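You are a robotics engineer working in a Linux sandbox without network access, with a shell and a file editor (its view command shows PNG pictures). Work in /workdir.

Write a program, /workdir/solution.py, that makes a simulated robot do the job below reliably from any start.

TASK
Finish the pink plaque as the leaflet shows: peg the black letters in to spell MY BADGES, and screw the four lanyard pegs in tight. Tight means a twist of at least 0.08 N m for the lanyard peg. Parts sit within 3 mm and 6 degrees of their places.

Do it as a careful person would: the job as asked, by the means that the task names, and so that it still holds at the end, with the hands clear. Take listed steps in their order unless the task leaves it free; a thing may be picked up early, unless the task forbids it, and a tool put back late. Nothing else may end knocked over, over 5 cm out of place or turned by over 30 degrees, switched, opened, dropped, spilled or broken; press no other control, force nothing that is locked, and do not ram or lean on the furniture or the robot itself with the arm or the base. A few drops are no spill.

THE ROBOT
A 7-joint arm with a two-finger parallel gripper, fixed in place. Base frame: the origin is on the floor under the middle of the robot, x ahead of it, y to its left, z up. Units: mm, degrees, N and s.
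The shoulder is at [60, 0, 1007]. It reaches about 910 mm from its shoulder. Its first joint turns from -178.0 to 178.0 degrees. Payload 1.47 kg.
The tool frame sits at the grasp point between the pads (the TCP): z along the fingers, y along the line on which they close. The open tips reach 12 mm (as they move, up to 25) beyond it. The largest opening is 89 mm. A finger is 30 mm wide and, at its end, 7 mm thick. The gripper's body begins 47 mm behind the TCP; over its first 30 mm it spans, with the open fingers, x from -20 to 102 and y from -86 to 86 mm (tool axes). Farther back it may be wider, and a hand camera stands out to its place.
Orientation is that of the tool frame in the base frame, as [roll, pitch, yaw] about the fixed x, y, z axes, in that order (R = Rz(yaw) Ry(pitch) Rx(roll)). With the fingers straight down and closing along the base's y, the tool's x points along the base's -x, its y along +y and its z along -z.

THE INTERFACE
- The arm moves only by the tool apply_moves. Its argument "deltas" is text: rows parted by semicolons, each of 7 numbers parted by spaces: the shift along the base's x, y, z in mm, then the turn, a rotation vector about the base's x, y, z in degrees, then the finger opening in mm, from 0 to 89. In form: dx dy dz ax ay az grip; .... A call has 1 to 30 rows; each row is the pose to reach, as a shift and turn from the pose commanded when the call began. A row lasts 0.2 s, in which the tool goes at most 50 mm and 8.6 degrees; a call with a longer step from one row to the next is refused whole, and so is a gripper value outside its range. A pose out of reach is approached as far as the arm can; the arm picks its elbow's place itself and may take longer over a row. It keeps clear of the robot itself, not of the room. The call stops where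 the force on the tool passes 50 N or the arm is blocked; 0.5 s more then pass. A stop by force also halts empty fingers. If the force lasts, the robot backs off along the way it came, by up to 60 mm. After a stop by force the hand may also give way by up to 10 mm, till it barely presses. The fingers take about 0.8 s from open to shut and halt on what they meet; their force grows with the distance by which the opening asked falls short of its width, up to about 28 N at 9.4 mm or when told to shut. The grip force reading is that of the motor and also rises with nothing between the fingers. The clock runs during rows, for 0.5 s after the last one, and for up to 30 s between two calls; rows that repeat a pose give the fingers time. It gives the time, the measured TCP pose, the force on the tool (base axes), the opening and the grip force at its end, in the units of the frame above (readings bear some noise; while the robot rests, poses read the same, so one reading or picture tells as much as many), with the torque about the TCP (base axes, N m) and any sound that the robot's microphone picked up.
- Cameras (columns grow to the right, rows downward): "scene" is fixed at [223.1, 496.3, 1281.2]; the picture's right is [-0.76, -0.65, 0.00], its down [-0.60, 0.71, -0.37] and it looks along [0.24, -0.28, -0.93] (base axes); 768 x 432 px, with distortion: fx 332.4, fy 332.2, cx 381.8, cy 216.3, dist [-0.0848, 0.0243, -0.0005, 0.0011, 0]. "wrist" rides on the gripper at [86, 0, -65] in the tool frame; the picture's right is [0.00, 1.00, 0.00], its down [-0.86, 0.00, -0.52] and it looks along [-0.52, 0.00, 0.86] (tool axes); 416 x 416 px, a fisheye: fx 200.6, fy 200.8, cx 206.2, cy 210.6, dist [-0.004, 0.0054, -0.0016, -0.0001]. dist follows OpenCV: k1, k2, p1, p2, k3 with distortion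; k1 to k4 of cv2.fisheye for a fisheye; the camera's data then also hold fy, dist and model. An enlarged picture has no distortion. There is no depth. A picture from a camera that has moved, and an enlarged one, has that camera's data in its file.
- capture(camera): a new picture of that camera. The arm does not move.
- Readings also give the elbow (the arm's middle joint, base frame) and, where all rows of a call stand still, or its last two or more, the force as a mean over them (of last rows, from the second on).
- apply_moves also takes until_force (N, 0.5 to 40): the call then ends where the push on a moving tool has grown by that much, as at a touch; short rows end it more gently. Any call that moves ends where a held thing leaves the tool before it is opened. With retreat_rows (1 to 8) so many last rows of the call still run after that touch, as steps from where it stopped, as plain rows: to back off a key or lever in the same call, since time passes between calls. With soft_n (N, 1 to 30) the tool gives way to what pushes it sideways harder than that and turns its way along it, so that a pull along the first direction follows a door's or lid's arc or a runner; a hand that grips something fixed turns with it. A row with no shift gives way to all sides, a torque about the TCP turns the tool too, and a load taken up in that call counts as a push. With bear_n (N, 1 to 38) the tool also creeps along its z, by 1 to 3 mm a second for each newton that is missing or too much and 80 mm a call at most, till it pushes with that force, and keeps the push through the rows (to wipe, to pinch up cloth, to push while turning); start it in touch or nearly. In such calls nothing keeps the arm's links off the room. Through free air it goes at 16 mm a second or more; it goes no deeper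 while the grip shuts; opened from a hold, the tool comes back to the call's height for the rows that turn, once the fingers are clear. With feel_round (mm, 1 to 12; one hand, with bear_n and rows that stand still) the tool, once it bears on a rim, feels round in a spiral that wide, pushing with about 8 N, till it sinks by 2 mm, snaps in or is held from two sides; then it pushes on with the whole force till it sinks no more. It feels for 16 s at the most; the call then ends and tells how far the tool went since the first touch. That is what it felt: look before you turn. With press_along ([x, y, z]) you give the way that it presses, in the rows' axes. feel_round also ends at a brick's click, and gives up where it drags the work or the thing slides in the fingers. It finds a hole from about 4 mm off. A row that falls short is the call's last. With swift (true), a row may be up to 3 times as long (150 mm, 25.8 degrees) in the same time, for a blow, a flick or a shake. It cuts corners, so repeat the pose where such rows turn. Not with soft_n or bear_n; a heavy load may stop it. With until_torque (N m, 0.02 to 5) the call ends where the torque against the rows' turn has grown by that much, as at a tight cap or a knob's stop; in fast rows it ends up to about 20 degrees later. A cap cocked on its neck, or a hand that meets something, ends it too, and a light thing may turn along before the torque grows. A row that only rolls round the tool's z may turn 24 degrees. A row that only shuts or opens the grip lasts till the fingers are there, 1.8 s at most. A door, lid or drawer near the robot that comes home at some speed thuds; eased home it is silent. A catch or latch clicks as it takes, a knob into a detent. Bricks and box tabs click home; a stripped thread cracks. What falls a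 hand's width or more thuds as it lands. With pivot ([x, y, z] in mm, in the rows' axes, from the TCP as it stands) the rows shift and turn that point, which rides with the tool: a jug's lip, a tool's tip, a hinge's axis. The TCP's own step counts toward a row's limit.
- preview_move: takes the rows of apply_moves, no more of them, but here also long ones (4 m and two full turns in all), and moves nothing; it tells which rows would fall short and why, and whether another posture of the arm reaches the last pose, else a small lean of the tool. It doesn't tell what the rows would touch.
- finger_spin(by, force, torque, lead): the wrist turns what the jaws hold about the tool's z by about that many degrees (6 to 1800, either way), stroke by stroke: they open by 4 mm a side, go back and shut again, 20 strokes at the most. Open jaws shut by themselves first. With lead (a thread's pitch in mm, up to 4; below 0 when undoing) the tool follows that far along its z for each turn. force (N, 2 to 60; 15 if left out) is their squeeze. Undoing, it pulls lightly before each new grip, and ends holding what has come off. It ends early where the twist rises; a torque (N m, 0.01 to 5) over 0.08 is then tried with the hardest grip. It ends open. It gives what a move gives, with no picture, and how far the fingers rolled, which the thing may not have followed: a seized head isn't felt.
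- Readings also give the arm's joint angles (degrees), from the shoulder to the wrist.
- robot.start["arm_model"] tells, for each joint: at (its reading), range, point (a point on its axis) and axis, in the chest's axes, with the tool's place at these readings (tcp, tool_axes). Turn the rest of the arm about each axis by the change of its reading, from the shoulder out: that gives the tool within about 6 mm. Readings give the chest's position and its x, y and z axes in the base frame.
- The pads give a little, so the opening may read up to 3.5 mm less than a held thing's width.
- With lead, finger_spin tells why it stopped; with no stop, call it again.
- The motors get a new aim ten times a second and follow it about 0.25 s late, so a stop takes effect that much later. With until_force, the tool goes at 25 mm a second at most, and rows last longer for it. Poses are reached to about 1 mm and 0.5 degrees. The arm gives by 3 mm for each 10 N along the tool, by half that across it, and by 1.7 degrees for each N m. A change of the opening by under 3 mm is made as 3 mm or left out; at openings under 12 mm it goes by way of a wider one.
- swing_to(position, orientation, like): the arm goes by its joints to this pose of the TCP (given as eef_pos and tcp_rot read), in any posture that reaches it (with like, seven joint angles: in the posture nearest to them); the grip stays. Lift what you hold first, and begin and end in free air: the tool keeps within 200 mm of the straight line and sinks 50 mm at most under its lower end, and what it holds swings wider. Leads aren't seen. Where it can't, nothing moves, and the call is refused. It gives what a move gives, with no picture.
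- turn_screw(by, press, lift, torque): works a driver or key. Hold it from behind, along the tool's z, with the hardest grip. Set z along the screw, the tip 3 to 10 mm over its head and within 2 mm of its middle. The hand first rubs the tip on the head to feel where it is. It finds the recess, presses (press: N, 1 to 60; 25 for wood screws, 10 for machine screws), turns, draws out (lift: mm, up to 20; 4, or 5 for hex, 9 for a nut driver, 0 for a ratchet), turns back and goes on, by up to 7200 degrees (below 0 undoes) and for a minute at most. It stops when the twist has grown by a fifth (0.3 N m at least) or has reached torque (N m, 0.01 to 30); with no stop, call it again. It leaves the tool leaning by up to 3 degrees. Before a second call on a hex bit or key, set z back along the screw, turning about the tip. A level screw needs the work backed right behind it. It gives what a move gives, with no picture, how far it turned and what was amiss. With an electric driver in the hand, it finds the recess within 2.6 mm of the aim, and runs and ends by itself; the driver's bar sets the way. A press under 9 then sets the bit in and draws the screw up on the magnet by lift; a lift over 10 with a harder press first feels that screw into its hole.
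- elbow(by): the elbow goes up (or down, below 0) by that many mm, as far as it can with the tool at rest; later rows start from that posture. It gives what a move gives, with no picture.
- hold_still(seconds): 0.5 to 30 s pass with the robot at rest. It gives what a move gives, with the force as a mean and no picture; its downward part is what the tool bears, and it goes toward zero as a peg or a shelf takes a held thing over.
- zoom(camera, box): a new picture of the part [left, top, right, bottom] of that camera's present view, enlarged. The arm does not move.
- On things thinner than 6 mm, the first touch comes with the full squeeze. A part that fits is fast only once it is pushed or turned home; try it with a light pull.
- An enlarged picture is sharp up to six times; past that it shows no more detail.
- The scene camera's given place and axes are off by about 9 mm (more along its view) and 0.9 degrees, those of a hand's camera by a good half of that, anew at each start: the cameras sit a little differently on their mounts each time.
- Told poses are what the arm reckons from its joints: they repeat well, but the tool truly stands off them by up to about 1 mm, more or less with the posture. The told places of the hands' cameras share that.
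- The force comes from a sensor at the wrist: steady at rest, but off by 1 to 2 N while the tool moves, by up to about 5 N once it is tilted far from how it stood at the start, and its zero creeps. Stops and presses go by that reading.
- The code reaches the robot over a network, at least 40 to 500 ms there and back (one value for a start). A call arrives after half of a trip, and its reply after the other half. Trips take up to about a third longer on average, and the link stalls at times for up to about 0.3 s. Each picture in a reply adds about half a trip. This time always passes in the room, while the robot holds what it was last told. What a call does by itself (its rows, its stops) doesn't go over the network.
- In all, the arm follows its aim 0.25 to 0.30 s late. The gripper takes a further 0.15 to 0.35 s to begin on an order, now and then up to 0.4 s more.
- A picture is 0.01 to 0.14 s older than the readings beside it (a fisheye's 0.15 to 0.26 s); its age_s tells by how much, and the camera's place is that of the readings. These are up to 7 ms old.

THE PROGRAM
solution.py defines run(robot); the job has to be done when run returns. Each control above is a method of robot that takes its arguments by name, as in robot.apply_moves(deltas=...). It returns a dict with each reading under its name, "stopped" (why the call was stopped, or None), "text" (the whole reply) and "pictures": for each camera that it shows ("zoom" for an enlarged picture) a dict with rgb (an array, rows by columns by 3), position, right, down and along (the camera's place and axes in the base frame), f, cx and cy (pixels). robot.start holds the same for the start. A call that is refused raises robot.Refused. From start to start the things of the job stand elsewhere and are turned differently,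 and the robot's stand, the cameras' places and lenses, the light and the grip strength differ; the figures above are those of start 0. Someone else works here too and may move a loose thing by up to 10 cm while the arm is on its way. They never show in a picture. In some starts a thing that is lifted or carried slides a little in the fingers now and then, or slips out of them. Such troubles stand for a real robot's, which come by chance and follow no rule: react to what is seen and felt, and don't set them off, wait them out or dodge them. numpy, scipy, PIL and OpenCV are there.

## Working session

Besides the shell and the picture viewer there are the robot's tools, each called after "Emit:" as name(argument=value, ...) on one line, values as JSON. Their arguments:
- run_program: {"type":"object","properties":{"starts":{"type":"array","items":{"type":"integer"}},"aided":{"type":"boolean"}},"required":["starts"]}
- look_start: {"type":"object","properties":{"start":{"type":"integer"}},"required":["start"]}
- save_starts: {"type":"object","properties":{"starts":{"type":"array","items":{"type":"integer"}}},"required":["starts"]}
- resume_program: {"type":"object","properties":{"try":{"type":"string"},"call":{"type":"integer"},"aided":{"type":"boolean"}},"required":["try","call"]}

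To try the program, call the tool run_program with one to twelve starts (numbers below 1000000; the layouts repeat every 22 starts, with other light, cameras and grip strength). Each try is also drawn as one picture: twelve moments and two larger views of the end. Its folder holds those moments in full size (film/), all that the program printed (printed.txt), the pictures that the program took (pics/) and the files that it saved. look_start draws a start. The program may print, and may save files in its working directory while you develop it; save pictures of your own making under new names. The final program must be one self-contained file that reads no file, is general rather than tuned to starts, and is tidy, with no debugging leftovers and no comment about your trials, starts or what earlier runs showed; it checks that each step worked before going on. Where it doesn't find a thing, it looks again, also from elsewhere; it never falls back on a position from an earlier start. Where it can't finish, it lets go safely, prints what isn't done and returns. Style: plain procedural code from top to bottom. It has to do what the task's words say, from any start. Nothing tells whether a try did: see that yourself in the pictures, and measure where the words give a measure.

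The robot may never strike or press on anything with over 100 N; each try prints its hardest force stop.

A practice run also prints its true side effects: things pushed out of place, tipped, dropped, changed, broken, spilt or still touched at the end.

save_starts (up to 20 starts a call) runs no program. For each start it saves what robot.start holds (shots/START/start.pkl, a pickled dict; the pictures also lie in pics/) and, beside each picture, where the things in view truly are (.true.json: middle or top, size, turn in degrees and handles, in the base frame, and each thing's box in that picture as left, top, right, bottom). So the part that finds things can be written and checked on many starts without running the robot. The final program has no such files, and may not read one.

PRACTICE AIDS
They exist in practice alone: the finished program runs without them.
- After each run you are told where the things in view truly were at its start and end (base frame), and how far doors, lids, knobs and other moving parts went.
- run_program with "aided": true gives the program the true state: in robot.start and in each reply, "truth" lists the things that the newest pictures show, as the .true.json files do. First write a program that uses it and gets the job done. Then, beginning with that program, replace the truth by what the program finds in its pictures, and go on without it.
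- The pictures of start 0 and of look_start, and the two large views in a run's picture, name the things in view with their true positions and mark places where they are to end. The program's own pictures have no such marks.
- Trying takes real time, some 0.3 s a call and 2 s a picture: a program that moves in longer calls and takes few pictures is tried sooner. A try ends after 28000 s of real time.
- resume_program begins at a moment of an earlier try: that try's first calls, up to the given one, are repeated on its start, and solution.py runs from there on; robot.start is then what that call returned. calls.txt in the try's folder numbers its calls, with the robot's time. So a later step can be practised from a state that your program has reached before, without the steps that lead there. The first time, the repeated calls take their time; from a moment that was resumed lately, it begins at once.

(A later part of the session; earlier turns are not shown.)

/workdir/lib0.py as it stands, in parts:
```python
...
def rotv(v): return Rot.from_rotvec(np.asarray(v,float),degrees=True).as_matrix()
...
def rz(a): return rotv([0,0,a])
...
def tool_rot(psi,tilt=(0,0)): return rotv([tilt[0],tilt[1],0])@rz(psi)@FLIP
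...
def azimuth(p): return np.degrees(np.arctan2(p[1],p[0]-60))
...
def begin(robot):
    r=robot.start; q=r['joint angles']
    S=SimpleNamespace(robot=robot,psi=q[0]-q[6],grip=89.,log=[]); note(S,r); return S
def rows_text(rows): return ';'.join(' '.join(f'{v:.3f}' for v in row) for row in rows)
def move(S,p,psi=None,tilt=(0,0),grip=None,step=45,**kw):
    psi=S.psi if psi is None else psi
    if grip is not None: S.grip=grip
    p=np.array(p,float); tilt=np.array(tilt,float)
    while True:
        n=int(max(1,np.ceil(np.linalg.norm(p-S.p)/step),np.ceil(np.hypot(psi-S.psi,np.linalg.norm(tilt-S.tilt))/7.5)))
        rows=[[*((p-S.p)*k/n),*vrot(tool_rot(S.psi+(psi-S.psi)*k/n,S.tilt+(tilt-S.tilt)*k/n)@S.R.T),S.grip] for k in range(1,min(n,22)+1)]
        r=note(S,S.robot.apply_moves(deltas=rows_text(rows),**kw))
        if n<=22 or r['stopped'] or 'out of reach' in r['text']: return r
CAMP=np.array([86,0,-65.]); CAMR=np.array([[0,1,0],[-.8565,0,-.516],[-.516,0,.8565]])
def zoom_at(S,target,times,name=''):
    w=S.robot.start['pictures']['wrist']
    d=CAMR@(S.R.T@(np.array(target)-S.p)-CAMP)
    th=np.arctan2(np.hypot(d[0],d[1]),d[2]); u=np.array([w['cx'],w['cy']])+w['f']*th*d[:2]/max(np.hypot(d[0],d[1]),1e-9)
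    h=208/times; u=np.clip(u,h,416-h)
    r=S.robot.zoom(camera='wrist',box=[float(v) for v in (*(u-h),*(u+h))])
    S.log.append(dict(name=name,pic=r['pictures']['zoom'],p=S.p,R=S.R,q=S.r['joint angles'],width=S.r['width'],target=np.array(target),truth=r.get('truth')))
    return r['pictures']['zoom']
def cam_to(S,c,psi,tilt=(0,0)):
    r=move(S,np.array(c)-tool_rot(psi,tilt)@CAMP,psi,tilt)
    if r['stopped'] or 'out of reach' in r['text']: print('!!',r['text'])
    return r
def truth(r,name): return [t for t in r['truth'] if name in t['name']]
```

View /workdir/v/m.png

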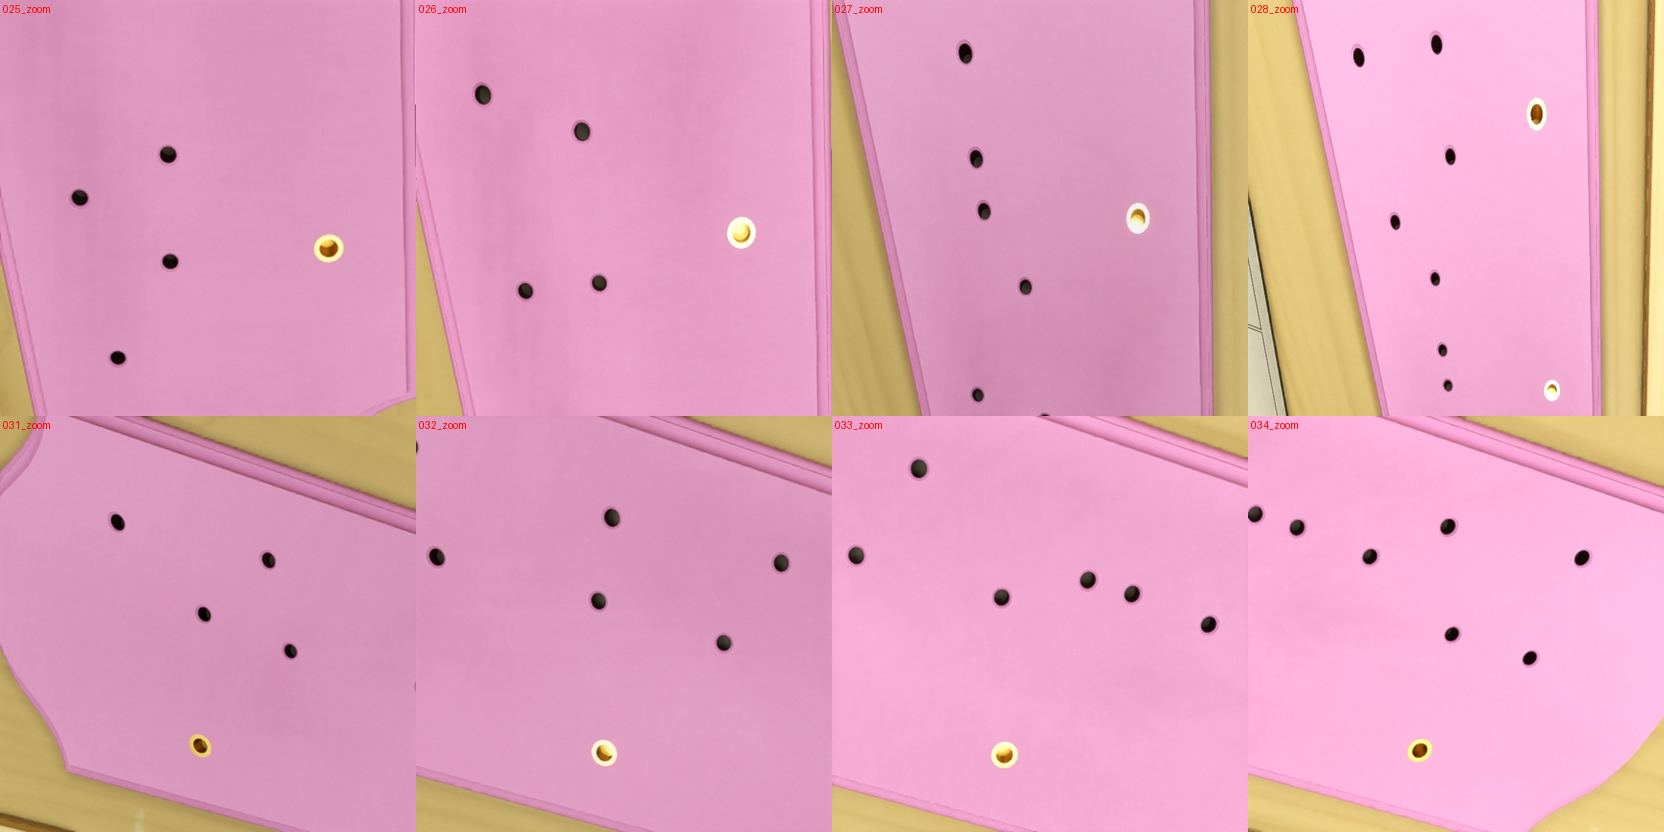

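```bash
cd /workdir; cat > an2.py <<'E'
import pickle,numpy as np,cv2
from lib0 import *
from scipy.optimize import least_squares
from scipy import ndimage as ni
L=pickle.load(open('runs/005_start0/log.pkl','rb'))
A=[];b=[]
for e in L:
    A.append(np.hstack([np.eye(3),e['R'].T])); b.append(e['R'].T@(e['pic']['position']-e['p']))
A=np.vstack(A);b=np.concatenate(b); x=np.linalg.lstsq(A[:,:5],b,rcond=None)[0]; print(x,np.round((A[:,:5]@x-b).reshape(-1,3)[::3],2))
def blobs(P):
    im=P['rgb'].astype(np.float32)
    pink=(im[...,2]-im[...,1])/(im.sum(2)+30)*3
    m=(pink>0.08)&(im[...,0]>im[...,1]*1.1)&(im[...,0]>110)
    f=ni.binary_fill_holes(m)&~m
    lab,n=ni.label(f); out=[]
    for i in range(1,n+1):
        mm=lab==i
        if mm.sum()<25: continue
        ring=ni.binary_dilation(mm,iterations=6)&~ni.binary_dilation(mm,iterations=4)
        bg=np.median(im[ring],0); reg=ni.binary_dilation(mm,iterations=3)
        brass=np.percentile(im[mm][:,0],70)>0.55*bg[0]
        if brass: w=np.clip((1-pink/np.median(pink[ring])-0.5)*3+.5,0,1); w[ni.binary_erosion(mm,iterations=1)]=1
        else: w=np.clip((0.5-im[...,0]/bg[0])*3+.5,0,1)
        w=w*reg; cy,cx=ni.center_of_mass(w); out.append((cx,cy,brass,w.sum()))
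    return out
def ray(P,uv): 
    return P['along']+(uv[0]-P['cx'])/P['f']*P['right']+(uv[1]-P['cy'])/P['f']*P['down']
pts=[]
for k,e in enumerate(L):
    if e['name']!='plq': continue
    P=e['pic']
    for cx,cy,br,a in blobs(P):
        d=ray(P,(cx,cy)); X=P['position']+d*(759-P['position'][2])/d[2]
        pts.append((k,cx,cy,br,*(rz(46)@(X-[587,401,759]))[:2]))
pts=np.array(pts); pickle.dump(pts,open('pts.pkl','wb'))
for k in range(16,20): print(np.round(pts[pts[:,0]==k][:,3:],1).tolist())
E
python3 an2.py
```

```text
[ 86.37647574  -0.14588914 -65.79982839   0.1794213   -1.47225778] [[-0.08  0.49 -0.75]
 [ 0.32  0.31  0.15]
 [-0.12  0.45  0.3 ]
 [ 0.1   0.15 -0.3 ]
 [-0.24 -0.46  0.7 ]
 [-0.07 -0.19  0.1 ]
 [-0.06 -0.07 -0.1 ]
 [-0.84  0.23 -0.4 ]
 [-0.16 -0.02  0.7 ]
 [-0.71  0.02 -0.15]
 [-0.12 -0.06 -0.  ]
 [-0.06  0.33 -0.49]
 [ 0.05 -0.16 -0.15]]
[[0.0, -203.3, 37.4], [0.0, -140.7, 41.6], [0.0, -166.9, 13.3], [0.0, -128.5, 9.4], [1.0, -167.0, -43.3]]
[[0.0, -68.1, 39.7], [0.0, -128.5, 9.2], [0.0, -4.5, 42.9], [0.0, -67.9, 11.4], [0.0, -18.5, 10.6], [1.0, -55.7, -43.1]]
[[0.0, -4.6, 42.9], [0.0, -18.6, 10.6], [0.0, 64.0, 26.0], [0.0, 81.2, 26.1], [0.0, 35.9, 11.8], [0.0, 112.3, 24.2], [1.0, 55.3, -42.7]]
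[[0.0, 136.6, 42.4], [0.0, 81.2, 26.1], [0.0, 112.4, 24.2], [0.0, 192.0, 46.6], [0.0, 156.8, 6.2], [0.0, 192.0, 6.3], [1.0, 166.3, -42.3]]
```

```bash
cd /workdir; python3 - <<'E'
s=open('lib0.py').read()
s=s.replace("for k in range(1,min(n,22)+1)]\n","for k in range(1,min(n,22)+1)]\n        if n<=22: rows+=[rows[-1]]*still\n").replace("step=45,**kw","step=45,still=4,**kw")
s+='''
def stretch(p,R):
    d=np.array(p)-247*R[:,2]-[60,0,1007]; a=d@R[:,2]
    return np.hypot(a,np.linalg.norm(d-a*R[:,2])-76)
def can(p,psi,tilt=(0,0)):
    R=tool_rot(psi,tilt); return stretch(p,R)<635 and abs(psi-azimuth(p-247*R[:,2]))<160
'''
open('lib0.py','w').write(s)
E
cat lib0.py > solution.py; cat >> solution.py <<'E'
def run(robot):
    S=begin(robot)
    T=robot.start['truth']
    pl=truth(robot.start,'badge plaque')[0]; c=np.array(pl['centre']); c[2]=759; yaw=pl['yaw'] if pl['yaw']<0 else pl['yaw']-180
    u=rz(yaw)[:,0]; v=rz(yaw)[:,1]
    move(S,S.p*[1,1,0]+[0,0,950])
    for k,(a,b,h,dpsi,tl) in enumerate([(-150,-30,200,90,0),(0,-70,180,150,0),(110,-50,190,80,0),(0,0,200,0,0),(0,0,300,0,-15),(0,-30,170,0,20),(130,-30,180,-80,0),(0,-70,180,-150,0),(-150,-30,170,-90,20),(-150,-30,240,-90,-25),(-150,0,170,0,0)]):
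        cam=c+a*u+b*v+[0,0,h]; psi=azimuth(cam)+dpsi; tilt=(rz(psi)[:,1]*tl)[:2]
        if not can(cam-tool_rot(psi,tilt)@CAMP,psi,tilt): print('skip',k); continue
        cam_to(S,cam,psi,tilt)
        t=c+a*u-40*rz(psi)[:,0]*abs(np.sin(np.radians(dpsi)))
        for aa in (-55,55): zoom_at(S,t+aa*u,3.5 if h<290 else 5,'plq')
        if h>290:
            for aa in (-160,160): zoom_at(S,t+aa*u,5,'plq')
    st=truth(robot.start,'strip')[0]; sc=np.array(st['centre']); sc[2]=756
    for a in (-200,0,200,370):
        cam=sc+a*rz(st['yaw'])[:,0]+[0,0,260]; cam_to(S,cam,azimuth(cam)+20)
        for aa in (-55,55): zoom_at(S,sc+(a+aa)*rz(st['yaw'])[:,0],5,'strip')
    for th in T:
        if th.get('tilt',9)>1 and 'peg' not in th['name'] or not ('letter' in th['name'] or 'peg' in th['name']): continue
        t=np.array(th['centre'])+[0,0,4]; name=th['name'].split()[-1]
        if 'peg' in name and sum(e['name']=='peg' for e in S.log)>8: continue
        move(S,S.p*[1,1,0]+[0,0,890])
        for dpsi,off,h in ((0,0,190),(-135,125,135),(-45,125,135),(45,125,135),(135,125,135)):
            psi=azimuth(t)+dpsi; cam=t+off*rz(psi)[:,0]+[0,0,h]
            if not can(cam-tool_rot(psi)@CAMP,psi): continue
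            cam_to(S,cam,psi); zoom_at(S,t,5.5,name); S.log[-1]['thing']=th
    pickle.dump(S.log,open('log.pkl','wb'))
E
```

```text
(no output)
```

Emit:
run_program(starts=[2,3,16], aided=true)

```text
start 2: the program ran to its end; ended at 237 s after 137 calls; force stops 0; side effects: none; picture: runs/006_start2/film.png
truly, at the start (base frame, mm): pink badge plaque middle [538.0, 353.0, 750.0], turned 138.0 degrees; thick letter m middle [351.0, 292.0, 758.0], turned -51.0 degrees; thick letter y middle [455.0, 189.0, 758.0], turned -55.0 degrees; thick letter b middle [240.0, 575.0, 747.0], turned 68.0 degrees; thick letter a middle [558.0, 86.0, 758.0], turned -58.0 degrees; thick letter d middle [505.0, 138.0, 758.0], turned -38.0 degrees; thick letter g middle [137.0, 496.0, 750.0], turned -154.0 degrees; thick letter e middle [355.0, 191.0, 750.0], turned -58.0 degrees; thick letter s middle [238.0, 302.0, 750.0], turned 13.0 degrees; lanyard peg middle [410.0, 119.0, 751.0], turned -157.0 degrees; lanyard peg middle [699.0, 51.0, 751.0], turned -107.0 degrees; lanyard peg middle [805.0, 149.0, 751.0], turned -45.0 degrees; lanyard peg middle [521.0, 28.0, 751.0], turned -84.0 degrees; drying strip middle [377.0, 267.0, 748.0], turned -45.0 degrees; drying block middle [639.0, 5.0, 748.0], turned -45.0 degrees
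truly, at the end (base frame, mm): pink badge plaque middle [538.0, 353.0, 750.0], turned 138.0 degrees; thick letter m middle [351.0, 292.0, 758.0], turned -51.0 degrees; thick letter y middle [455.0, 189.0, 758.0], turned -55.0 degrees; thick letter b middle [240.0, 575.0, 747.0], turned 68.0 degrees; thick letter a middle [558.0, 86.0, 758.0], turned -58.0 degrees; thick letter d middle [505.0, 138.0, 758.0], turned -38.0 degrees; thick letter g middle [137.0, 496.0, 750.0], turned -154.0 degrees; thick letter e middle [355.0, 191.0, 750.0], turned -58.0 degrees; thick letter s middle [238.0, 302.0, 750.0], turned 13.0 degrees; lanyard peg middle [410.0, 119.0, 751.0], turned -157.0 degrees; lanyard peg middle [699.0, 51.0, 751.0], turned -107.0 degrees; lanyard peg middle [805.0, 149.0, 751.0], turned -45.0 degrees; lanyard peg middle [521.0, 28.0, 751.0], turned -84.0 degrees; drying block middle [639.0, 5.0, 748.0], turned -45.0 degrees; drying strip middle [377.0, 267.0, 748.0], turned -45.0 degrees
!! clock: 25.8
eef_pos: [529.9, 375.2, 874.4]
tcp_rot: [-180.0, 0.0, -112.6]
ft_force: [-0.3, 0.5, 0.0]
ft_torque: [-0.08, -0.04, 0.0]
width: 88.8
grip_force: 0.1
joint angles: [175.4, -46.9, -119.9, 88.9, -42.5, 69.5, 175.8]
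elbow: [294.9, 27.0, 1188.1]
out of reach, approached as far as the arm can: row 8 (row 8: joint 1, 7 at its end (1 is at the shoulder); short by 4.0 mm and 3.0 degrees)
joints allow a turn about the tool's z of: [0.0, -360.0]
chest position: [-0.1, 0.0, 1006.8]
chest axes: [[1.0, 0.0, 0.0], [0.0, 1.0, 0.0], [0.0, 0.0, 1.0]]
!! clock: 30.6
eef_pos: [334.4, 490.7, 898.8]
tcp_rot: [-179.8, 13.9, -38.9]
ft_force: [-0.5, 0.7, 0.0]
ft_torque: [-0.11, -0.1, -0.01]
width: 88.8
grip_force: 0.1
joint angles: [175.3, -68.1, -89.7, 99.4, -58.1, 77.3, 131.6]
elbow: [335.0, 29.9, 1116.8]
out of reach, approached as far as the arm can: row 2 (row 2: joint 1 at its end (1 is at the shoulder); short by 6.0 mm and 7.0 degrees)
joints allow a turn about the tool's z of: [40.0, -300.0]
chest position: [-0.1, 0.0, 1006.8]
chest axes: [[1.0, 0.0, 0.0], [0.0, 1.0, 0.0], [0.0, 0.0, 1.0]]

start 3: the program ran to its end; ended at 246 s after 136 calls; force stops 0; side effects: none; picture: runs/006_start3/film.png
truly, at the start (base frame, mm): pink badge plaque middle [617.0, 358.0, 750.0], turned -44.0 degrees; thick letter m middle [353.0, 261.0, 750.0], turned -65.0 degrees; thick letter y middle [457.0, 154.0, 749.0], turned -5.0 degrees; thick letter b middle [335.0, 405.0, 758.0], turned -56.0 degrees; thick letter a middle [650.0, 99.0, 758.0], turned -57.0 degrees; thick letter d middle [815.0, 102.0, 748.0], turned -144.0 degrees; thick letter g middle [154.0, 524.0, 750.0], turned -111.0 degrees; thick letter e middle [491.0, 252.0, 758.0], turned -33.0 degrees; thick letter s middle [412.0, 606.0, 750.0], turned -84.0 degrees; lanyard peg middle [624.0, 5.0, 751.0], turned -95.0 degrees; lanyard peg middle [558.0, 53.0, 751.0], turned 43.0 degrees; lanyard peg middle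 [722.0, -15.0, 772.0], turned -45.0 degrees; lanyard peg middle [757.0, 21.0, 772.0], turned -45.0 degrees; drying strip middle [466.0, 277.0, 748.0], turned -44.0 degrees; plaque leaflet middle [747.0, 520.0, 873.0], turned -46.0 degrees
truly, at the end (base frame, mm): pink badge plaque middle [617.0, 358.0, 750.0], turned -44.0 degrees; thick letter m middle [353.0, 261.0, 750.0], turned -65.0 degrees; thick letter y middle [457.0, 154.0, 749.0], turned -5.0 degrees; thick letter b middle [335.0, 405.0, 758.0], turned -56.0 degrees; thick letter a middle [650.0, 99.0, 758.0], turned -57.0 degrees; thick letter d middle [815.0, 102.0, 748.0], turned -144.0 degrees; thick letter g middle [154.0, 524.0, 750.0], turned -111.0 degrees; thick letter e middle [491.0, 252.0, 758.0], turned -33.0 degrees; thick letter s middle [412.0, 606.0, 750.0], turned -84.0 degrees; lanyard peg middle [624.0, 5.0, 751.0], turned -95.0 degrees; lanyard peg middle [558.0, 53.0, 751.0], turned 43.0 degrees; lanyard peg middle [722.0, -15.0, 772.0], turned -45.0 degrees; lanyard peg middle [757.0, 21.0, 772.0], turned -45.0 degrees; drying block middle [722.0, 21.0, 748.0], turned -45.0 degrees; drying strip middle [466.0, 277.0, 748.0], turned -44.0 degrees
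truly, parts that move: red gift box right inner wall turns from 90 (shut) to 0 (open) degrees: 0 at the start, 0 to 0 on the way, 0 at the end; red gift box right front ear turns from 90 (shut) to 0 (open) degrees: -0 at the start, -0 to -0 on the way, -0 at the end; red gift box right outer wall turns from 90 (shut) to 0 (open) degrees: 0 at the start, 0 to 0 on the way, 0 at the end; red gift box right back ear turns from 90 (shut) to 0 (open) degrees: 0 at the start, 0 to 0 on the way, 0 at the end

start 16: the program ran to its end; ended at 223 s after 124 calls; force stops 0; side effects: none; picture: runs/006_start16/film.png
truly, at the start (base frame, mm): pink badge plaque middle [529.0, 418.0, 750.0], turned -43.0 degrees; thick letter m middle [351.0, 363.0, 758.0], turned -51.0 degrees; thick letter y middle [365.0, 236.0, 749.0], turned 144.0 degrees; thick letter b middle [95.0, 577.0, 747.0], turned 87.0 degrees; thick letter a middle [558.0, 156.0, 758.0], turned -58.0 degrees; thick letter d middle [447.0, 189.0, 753.0], turned -47.0 degrees; thick letter g middle [314.0, 647.0, 750.0], turned -67.0 degrees; thick letter e middle [402.0, 312.0, 758.0], turned -34.0 degrees; thick letter s middle [300.0, 414.0, 758.0], turned -31.0 degrees; lanyard peg middle [724.0, 66.0, 751.0], turned -40.0 degrees; lanyard peg middle [517.0, 95.0, 751.0], turned 72.0 degrees; lanyard peg middle [738.0, 160.0, 751.0], turned -77.0 degrees; lanyard peg middle [638.0, 14.0, 751.0], turned 26.0 degrees; drying strip middle [377.0, 337.0, 748.0], turned -45.0 degrees
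truly, at the end (base frame, mm): pink badge plaque middle [529.0, 418.0, 750.0], turned -43.0 degrees; thick letter m middle [351.0, 363.0, 758.0], turned -51.0 degrees; thick letter y middle [365.0, 236.0, 749.0], turned 144.0 degrees; thick letter b middle [95.0, 577.0, 747.0], turned 87.0 degrees; thick letter a middle [558.0, 156.0, 758.0], turned -58.0 degrees; thick letter d middle [447.0, 189.0, 753.0], turned -47.0 degrees; thick letter g middle [314.0, 647.0, 750.0], turned -67.0 degrees; thick letter e middle [402.0, 312.0, 758.0], turned -34.0 degrees; thick letter s middle [300.0, 414.0, 758.0], turned -31.0 degrees; lanyard peg middle [724.0, 66.0, 751.0], turned -40.0 degrees; lanyard peg middle [517.0, 95.0, 751.0], turned 72.0 degrees; lanyard peg middle [738.0, 160.0, 751.0], turned -77.0 degrees; lanyard peg middle [638.0, 14.0, 751.0], turned 26.0 degrees; drying block middle [642.0, 86.0, 748.0], turned -48.0 degrees; drying strip middle [377.0, 337.0, 748.0], turned -45.0 degrees
truly, parts that move: red gift box right inner wall turns from 90 (shut) to 0 (open) degrees: 0 at the start, 0 to 0 on the way, 0 at the end; red gift box right wall top turns from 90 (shut) to 0 (open) degrees: 0 at the start, 0 to 0 on the way, 0 at the end
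```

```bash
cd /workdir; cat > an3.py <<'E'
import pickle,numpy as np,cv2,sys
from lib0 import *
from scipy.optimize import least_squares
from scipy import ndimage as ni
exec(open('an2.py').read().split("def blobs")[1].join(["def blobs",""]).split("pts=[]")[0])
PAT=np.array([[-203.3,37.4],[-166.9,13.3],[-140.7,41.6],[-128.5,9.3],[-68.1,39.7],[-67.9,11.4],[-18.5,10.6],[-4.5,42.9],[35.9,11.8],[64,26],[81.2,26.1],[112.3,24.2],[136.6,42.4],[156.8,6.2],[192,46.6],[192,6.3],[-167,-43.3],[-55.7,-43.1],[55.3,-42.7],[166.3,-42.3]])
PAT=(PAT+[0.3,0])@rz(-0.17)[:2,:2].T
runs={2:([538,353],138),3:([617,358],-44),16:([529,418],-43)}
obs=[];views=[]
for ri,(s,(c,yaw)) in enumerate(runs.items()):
    L=pickle.load(open(f'runs/006_start{s}/log.pkl','rb'))
    last=None
    for e in L:
        if last is None or e['q']!=last['q']:
            if s!=16 and len(sys.argv)>1: print(s,e['name'],e['q'])
        if e['name']!='plq': last=e; continue
        P=e['pic']
        if last is None or e['q']!=last['q']: views.append((ri,e)); 
        else: 
            d=P['position']-last['pic']['position']; 
            if np.abs(d).max()>0.11: print('moved',d)
        last=e
        B=blobs(P); XY=[]
        for cx,cy,br,a in B:
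            d=ray(P,(cx,cy)); X=P['position']+d*(759-P['position'][2])/d[2]; XY.append((rz(-yaw)@(X-[*c,759]))[:2])
        if not B: continue
        XY=np.array(XY); best=None
        for i in range(len(XY)):
            for j in range(20):
                o=PAT[j]-XY[i]
                if np.linalg.norm(o)>14: continue
                D=np.linalg.norm((XY+o)[:,None]-PAT[None],axis=2); sc=np.minimum(D.min(1),6).sum()
                if best is None or sc<best[0]: best=(sc,D)
        if best is None: continue
        for i,b in enumerate(B):
            j=best[1][i].argmin()
            if best[1][i,j]<6 and (j>=16)==b[2]: obs.append((len(views)-1,j,(b[0]-P['cx'])/P['f'],(b[1]-P['cy'])/P['f'],P['f']))
obs=np.array(obs); print(len(obs),len(views))
vi=obs[:,0].astype(int); pj=obs[:,1].astype(int)
def solve(mode,sp=0.5,sr=0.05):
    def unpack(x): return x[:40].reshape(20,2),x[40],x[41:41+36].reshape(3,12),x[77:].reshape(-1,6)
    def res(x):
        pat,dz,rp,vp=unpack(x); out=np.zeros((len(obs),2))
        X3=np.c_[pat,np.r_[np.full(16,dz),np.zeros(4)]]
        for k,(ri,e) in enumerate(views):
            c,yaw=list(runs.values())[ri]; h=rp[ri]; P=e['pic']
            Rc=np.array([P['right'],P['down'],P['along']]).T; pc=P['position']
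            if mode>=1: pc=e['p']+Rc@CAMR@CAMP
            if mode==2: Rc=e['R']@CAMR.T; pc=e['p']+e['R']@CAMP
            pc=pc+Rc@CAMR@h[:3]+vp[k,:3]; Rc=rotv(vp[k,3:])@Rc@rotv(h[3:6])
            m=vi==k; X=X3[pj[m]]@(rotv([h[10],h[11],0])@rz(yaw+h[9])).T+[*c,759]+h[6:9]; Y=(X-pc)@Rc
            out[m]=(Y[:,:2]/Y[:,2:]-obs[m,2:4])*obs[m,4:5]/0.2
        return np.r_[out.ravel(),(vp/[sp,sp,sp,sr,sr,sr]).ravel(),pat[16:,0].sum()*10,(pat[16:,1].mean()+42.8)*10,(pat[16:,1]@pat[16:,0]),rp[:,10:].ravel()/0.3]
    x0=np.r_[PAT.ravel(),-0.5,np.zeros(36+6*len(views))]
    r=least_squares(res,x0,loss='soft_l1',max_nfev=15); pat,dz,rp,vp=unpack(r.x)
    print('mode',mode,'cost',r.cost,'px',np.median(np.abs(r.fun[:2*len(obs)]))*.2*1.48,'dz',dz,'view rms',np.round(vp.std(0),3)); print(np.round(rp,2))
    return pat,vp
for mode in (2,1,0): pat,vp=solve(mode)
print(np.round(pat,2).tolist())
print(np.round(vp[:11],2))
E
python3 an3.py 1 | awk 'NR>75 || NR%2==0'
```

```text
2 plq [165.6, -50.2, -115.3, 88.6, -47.4, 71.7, -127.1]
2 plq [159.2, -23.5, -117.1, 114.0, -25.0, 57.3, 17.6]
2 plq [165.4, -31.8, -119.2, 102.4, -23.8, 83.1, 18.8]
2 plq [175.4, -46.9, -119.9, 88.9, -42.5, 69.5, 175.8]
2 plq [175.3, -68.1, -89.7, 99.4, -58.1, 77.3, 131.6]
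2 strip [153.5, -74.5, -62.2, 133.1, -59.5, 98.4, 26.1]
2 strip [113.1, -84.0, -62.0, 126.5, -67.8, 108.5, 29.4]
2 m [130.9, -83.5, -66.9, 145.6, -67.4, 97.4, 54.3]
2 m [142.6, -64.7, -88.3, 127.5, -68.6, 76.4, 87.6]
2 m [142.8, -81.7, -80.0, 137.9, -77.2, 90.4, -78.4]
2 y [115.9, -37.1, -91.9, 136.3, -48.3, 53.8, 166.5]
2 y [134.3, -66.0, -90.0, 122.0, -69.1, 77.5, 3.6]
2 a [103.3, -54.6, -80.3, 129.9, -56.4, 74.6, 41.7]
2 a [127.0, -52.0, -106.3, 108.1, -55.7, 66.5, 77.3]
2 a [120.6, -70.8, -88.7, 119.3, -72.5, 81.9, -85.9]
2 d [124.6, -18.6, -110.3, 132.8, -25.7, 43.7, 150.2]
2 d [131.4, -55.2, -98.3, 117.0, -60.7, 68.3, -2.1]
2 g [166.0, -25.6, -81.7, 134.7, -31.8, 53.4, 24.0]
2 g [106.7, 25.0, -30.7, 113.0, 17.1, 46.3, 30.2]
2 g [84.6, 13.0, -0.2, 126.3, 0.2, 40.6, -132.0]
2 s [29.4, -13.9, 26.5, 156.7, 10.6, 36.6, 122.3]
2 s [41.8, -2.9, 22.1, 146.7, 1.7, 36.0, -41.9]
2 peg [1.8, -32.4, 17.2, 160.3, 12.3, 51.4, -10.1]
2 peg [-26.6, 0.7, 41.4, 142.7, -0.8, 36.7, 41.7]
2 peg [-13.1, -11.8, 37.9, 153.5, 12.3, 36.2, -139.5]
2 peg [1.0, 36.4, 1.2, 89.9, -0.8, 53.6, 132.9]
2 peg [-13.2, 53.4, 33.3, 68.1, -28.6, 66.4, -29.2]
3 plq [38.4, 33.1, -0.7, 83.3, 0.3, 63.8, -98.4]
3 plq [21.6, 38.0, -9.9, 77.7, 6.9, 64.4, -91.6]
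3 plq [51.2, 14.1, -20.3, 103.8, 6.8, 48.0, -4.7]
3 plq [48.8, 50.1, -34.6, 65.7, 27.2, 71.9, 74.7]
3 plq [67.6, 34.9, -25.5, 84.9, 37.7, 67.6, 74.1]
3 plq [62.3, 23.8, -18.6, 104.6, 9.2, 52.7, -6.3]
3 strip [57.6, -11.2, -26.2, 130.4, -5.3, 59.7, -19.7]
3 strip [29.4, 29.5, -39.7, 86.8, 19.7, 70.5, -35.1]
3 m [39.2, -4.9, -1.9, 149.2, -0.5, 35.8, 131.0]
3 m [37.2, 4.4, 8.2, 138.0, -0.9, 37.7, -40.7]
3 b [29.1, -6.8, 26.4, 137.7, 4.3, 48.7, -3.6]
3 b [31.3, 11.0, 21.4, 128.5, -6.2, 41.7, 136.4]
3 b [23.3, 22.3, 31.3, 115.4, -15.7, 46.5, 53.1]
3 b [13.9, 27.9, 48.8, 114.8, -27.5, 49.5, -23.0]
3 b [-9.3, 30.4, 71.8, 126.5, -38.9, 50.1, -103.6]
3 a [-34.8, 19.0, 48.0, 113.8, -17.4, 54.7, 12.2]
3 a [-10.3, 29.6, 19.7, 101.7, -12.4, 51.2, 140.2]
3 a [-18.8, 44.1, 35.2, 84.2, -27.4, 60.5, 58.1]
3 a [-22.4, 50.2, 49.5, 83.2, -40.1, 65.2, -20.5]
3 a [-38.8, 51.5, 66.7, 98.8, -52.0, 66.4, -101.1]
3 g [-27.4, -8.0, 106.0, 129.6, 10.8, 48.7, -8.0]
3 g [-55.1, -28.0, 128.4, 117.8, 29.7, 48.3, 110.8]
3 g [-74.3, -31.4, 147.3, 104.6, 21.5, 50.4, 28.3]
3 g [-71.9, -30.2, 151.2, 105.0, 18.4, 49.5, -54.3]
3 g [-68.6, -20.7, 150.3, 118.7, 14.4, 44.2, -141.9]
3 e [-94.6, 7.4, 125.7, 135.9, -8.3, 48.8, 6.8]
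3 e [-97.0, -21.4, 122.2, 125.7, 25.7, 45.4, 112.9]
3 e [-118.9, -25.3, 143.4, 112.9, 19.9, 48.1, 28.3]
3 e [-120.8, -23.2, 152.2, 113.3, 14.5, 47.0, -51.9]
3 e [-117.1, -13.6, 150.3, 126.4, 10.1, 42.1, -138.8]
3 s [-93.7, -37.5, 144.7, 86.3, 23.4, 63.4, -14.0]
3 s [-95.1, -61.3, 129.0, 64.5, 45.6, 73.2, 112.9]
3 s [-101.7, -52.5, 153.4, 67.2, 23.1, 65.2, -143.4]
3 peg [-108.4, -29.4, 102.5, 120.7, 34.4, 57.7, -24.9]
3 peg [-122.0, -59.2, 102.2, 106.5, 62.5, 71.8, 93.9]
3 peg [-135.0, -54.5, 115.4, 93.2, 52.9, 67.7, 12.6]
3 peg [-137.2, -45.0, 129.1, 94.3, 39.4, 60.2, -66.5]
3 peg [-141.0, -28.8, 140.7, 110.6, 24.0, 48.9, -148.4]
3 peg [-109.3, 7.7, 116.1, 136.0, -9.4, 47.8, 7.6]
3 peg [-114.3, -30.3, 113.7, 124.2, 37.9, 49.3, 104.4]
3 peg [-136.2, -29.1, 135.5, 112.7, 27.0, 48.7, 23.5]
3 peg [-141.0, -25.3, 147.7, 113.0, 18.1, 46.7, -54.4]
3 peg [-138.7, -15.1, 147.6, 126.3, 12.1, 41.4, -140.4]
381 33
mode 2 cost 5582.2523776292655 px 0.8850119564889248 dz -1.2567344641962914 view rms [0.074 0.072 0.091 0.226 0.215 0.073]
[[ 0.89  0.05  0.48  2.4   0.46 -0.49 -0.21  0.    0.48  0.33 -0.03  0.16]
 [ 0.25 -0.16 -1.58 -0.06 -0.4  -0.03 -0.3  -0.19 -1.45  0.18 -0.3   0.28]
 [ 0.11  0.08  0.04 -0.04  0.09 -0.04  0.41  0.2  -0.04 -0.37 -0.02 -0.06]]
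mode 1 cost 6344.635097059978 px 1.0081751656516726 dz -1.2275276408888274 view rms [0.07  0.066 0.071 0.214 0.215 0.066]
[[ 0.85  0.02  0.31  2.42  0.47 -0.57 -0.14  0.04  0.33  0.23 -0.01  0.12]
 [ 0.22 -0.16 -1.29  0.02 -0.41 -0.05 -0.4  -0.24 -1.17  0.18 -0.23  0.25]
 [ 0.08  0.1  -0.03  0.02  0.06  0.04  0.42  0.16 -0.1  -0.34 -0.06 -0.06]]
mode 0 cost 6816.808775316182 px 1.041388771530289 dz -0.8169506095942766 view rms [0.055 0.073 0.052 0.237 0.172 0.067]
[[ 0.75  0.02  0.28  2.41  0.47 -0.61 -0.14 -0.4   0.3   0.26 -0.01  0.13]
 [ 0.16 -0.12 -0.94 -0.08 -0.38 -0.07  0.03 -0.16 -0.82  0.14 -0.18  0.15]
 [ 0.01  0.05  0.18 -0.04  0.02  0.13  0.42  0.65  0.13 -0.42 -0.02 -0.07]]
[[-202.71, 37.99], [-166.46, 13.84], [-140.17, 41.99], [-128.04, 9.79], [-67.64, 39.9], [-67.56, 11.72], [-18.14, 10.71], [-4.04, 42.88], [36.18, 11.77], [64.33, 25.86], [81.47, 25.88], [112.54, 23.88], [136.87, 42.01], [157.01, 5.77], [192.36, 46.08], [192.27, 5.73], [-166.67, -42.67], [-55.49, -42.72], [55.43, -42.7], [166.36, -42.77]]
[[-0.03  0.15 -0.02  0.52  0.09  0.18]
 [-0.09  0.03 -0.04  0.04  0.27  0.16]
 [ 0.02  0.04 -0.05  0.06 -0.05  0.08]
 [ 0.1   0.09 -0.04  0.3  -0.35  0.02]
 [-0.01 -0.03  0.   -0.17  0.07  0.09]
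 [ 0.06  0.02 -0.06  0.   -0.21 -0.03]
 [ 0.08 -0.1  -0.02 -0.32 -0.24  0.04]
 [-0.06 -0.08 -0.04 -0.25  0.18  0.  ]
 [ 0.03  0.04 -0.01  0.11 -0.06 -0.  ]
 [ 0.02  0.07 -0.01  0.21 -0.03 -0.  ]
 [ 0.01  0.15 -0.02  0.46 -0.01  0.05]]
```

```bash
cd /workdir; python3 - <<'E'
s=open('lib0.py').read()
s+='''
def gauss_newton(res,x,nrob=0,its=8,c=2.5,eps=1e-3):
    x=np.array(x,float)
    for it in range(its):
        r=res(x); J=np.array([(res(x+eps*e)-r)/eps for e in np.eye(len(x))]).T
        w=np.ones(len(r))
        if it>=2: w[:nrob]=1/np.sqrt(1+(r[:nrob]/c)**2)
        dx=np.linalg.lstsq(J*w[:,None],-r*w,rcond=None)[0]; x+=dx
    return x,res(x)
'''
open('lib0.py','w').write(s)
s=open('an3.py').read()
s=s.replace("r=least_squares(res,x0,loss='soft_l1',max_nfev=15)","xx,ff=gauss_newton(res,x0,2*len(obs),6); r=SimpleNamespace(x=xx,fun=ff,cost=np.log1p((ff/2.5)**2).sum()*6.25)")
open('an3.py','w').write(s)
E
time python3 an3.py
```

```text
381 33
mode 2 cost 192.24234868926516 px 0.06610150409027868 dz -0.8359993752040711 view rms [0.123 0.139 0.144 0.016 0.019 0.026]
[[ 8.3  -0.56  4.89  0.47  0.71 -0.52 -1.15 -0.37 -0.51  0.34 -0.01  0.03]
 [ 0.91 -0.35 -7.11 -0.11 -0.43  0.12  0.26  0.72  0.11  0.11  0.02  0.  ]
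 [ 0.31  0.37  1.62 -0.08  0.04 -0.04  0.74  0.64 -0.19 -0.37 -0.02  0.03]]
mode 1 cost 182.13736631065447 px 0.06414943087845343 dz -0.8542789859739908 view rms [0.119 0.146 0.169 0.012 0.012 0.025]
[[ 8.23 -0.73  4.6   0.53  0.76 -0.57 -0.99 -0.24 -0.19  0.3   0.06 -0.02]
 [ 0.84 -0.41 -7.14 -0.04 -0.41  0.1   0.14  0.75  0.03  0.12  0.02  0.04]
 [ 0.22  0.57  1.36 -0.   -0.02  0.03  0.74  0.59 -0.01 -0.35 -0.03  0.01]]
mode 0 cost 181.17530738360574 px 0.06632093692228341 dz -0.8555016723569823 view rms [0.103 0.132 0.165 0.014 0.011 0.025]
[[ 8.   -0.71  4.09  0.53  0.76 -0.57 -1.04 -1.66  1.26  0.3   0.06 -0.01]
 [ 0.59 -0.4  -7.4  -0.04 -0.42  0.12  1.61  0.75  1.36  0.1   0.02  0.04]
 [-0.03  0.4   1.19 -0.   -0.03  0.04  0.72  1.84  1.11 -0.36 -0.03  0.01]]
[[-200.9, 37.16], [-164.93, 13.17], [-138.93, 41.15], [-126.94, 9.16], [-66.96, 39.13], [-66.96, 11.15], [-18.0, 10.14], [-3.98, 42.14], [36.01, 11.16], [63.99, 25.15], [80.97, 25.14], [111.96, 23.14], [135.94, 41.13], [155.94, 5.17], [190.91, 45.16], [190.91, 5.19], [-164.96, -42.78], [-54.98, -42.82], [54.98, -42.81], [164.95, -42.78]]
[[-0.02  0.14  0.18  0.   -0.01  0.01]
 [ 0.01  0.06 -0.32  0.01  0.   -0.01]
 [-0.02 -0.2  -0.05 -0.01  0.03 -0.03]
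 [ 0.13  0.11  0.16 -0.   -0.01  0.01]
 [ 0.04 -0.07 -0.25  0.01  0.02  0.07]
 [ 0.1  -0.02  0.12 -0.01 -0.02  0.01]
 [-0.31 -0.07 -0.12 -0.03 -0.01  0.  ]
 [ 0.12 -0.3   0.31  0.03  0.01  0.  ]
 [ 0.09  0.   -0.22 -0.01 -0.01  0.01]
 [-0.09  0.3   0.13  0.01  0.   -0.06]
 [-0.05  0.03  0.08 -0.01 -0.   -0.01]]
real	0m10.193s
user	0m12.149s
sys	0m0.194s
```

```bash
cd /workdir; cat > an4.py <<'E'
import pickle,numpy as np,cv2,sys
from lib0 import *
from scipy import ndimage as ni
HE={2:[8.23,-0.73,4.6,0.53,0.76,-0.57],3:[0.84,-0.41,-7.14,-0.04,-0.41,0.1],16:[0.22,0.57,1.36,0,-0.02,0.03]}
def camof(e,h):
    P=e['pic']; Rc=np.array([P['right'],P['down'],P['along']]).T; h=np.array(h)
    return SimpleNamespace(C=e['p']+Rc@CAMR@(CAMP+h[:3]),R=Rc@rotv(h[3:]),f=P['f'],c=np.array([P['cx'],P['cy']]),rgb=P['rgb'])
def project(cam,X):
    Y=(X-cam.C)@cam.R; return Y[...,:2]/Y[...,2:]*cam.f+cam.c
def rectify(cam,o,yaw,half,res):
    g=np.arange(-half,half+1e-6,res); x,y=np.meshgrid(g,-g)
    uv=project(cam,np.stack([x,y,0*x],-1)@rz(yaw).T+o).astype(np.float32)
    return cv2.remap(cam.rgb,uv[...,0],uv[...,1],cv2.INTER_CUBIC)
LOG={s:pickle.load(open(f'runs/006_start{s}/log.pkl','rb')) for s in HE}
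if __name__=='__main__':
  for s,L in LOG.items():
    A=[];b=[]
    for e in L:
        A.append(np.hstack([np.eye(3),e['R'].T])); b.append(e['R'].T@(e['pic']['position']-e['p']))
    A=np.vstack(A);b=np.concatenate(b); x=np.linalg.lstsq(A,b,rcond=None)[0]; print(x,np.round((A@x-b).reshape(-1,3).std(0),2))
  ims={}
  for s,L in LOG.items():
    for e in L:
        if 'thing' in e and e['name']!='peg':
            cam=camof(e,HE[s]); th=e['thing']
            if np.hypot(*(cam.C-e['target'])[:2])>30: continue
            im=rectify(cam,np.array(th['centre'])+[0,0,9.3],th['yaw'],30,0.125).copy()
            for k in range(0,481,40):
                im[k,::4]=(255,0,0); im[::4,k]=(255,0,0)
            ims.setdefault(e['name'],im)
  from PIL import Image
  I=[ims[k] for k in 'mybadges']; Image.fromarray(np.vstack([np.hstack(I[:4]),np.hstack(I[4:])])).save('v/m.png')
E
python3 an4.py
```

```text
[ 8.63213071e+01  3.05875072e-02 -6.44940106e+01 -1.10024549e-01
 -1.46840553e+00  1.39334799e+00] [0.14 0.18 0.18]
[ 8.63203494e+01  9.25191802e-03 -6.45467389e+01  1.51593358e+00
  4.07039151e-02  1.39603621e+00] [0.14 0.15 0.16]
[ 8.63341697e+01  7.59193331e-06 -6.46581624e+01  2.95047609e-02
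  1.33839063e+00  1.17490081e+00] [0.16 0.14 0.2 ]
```

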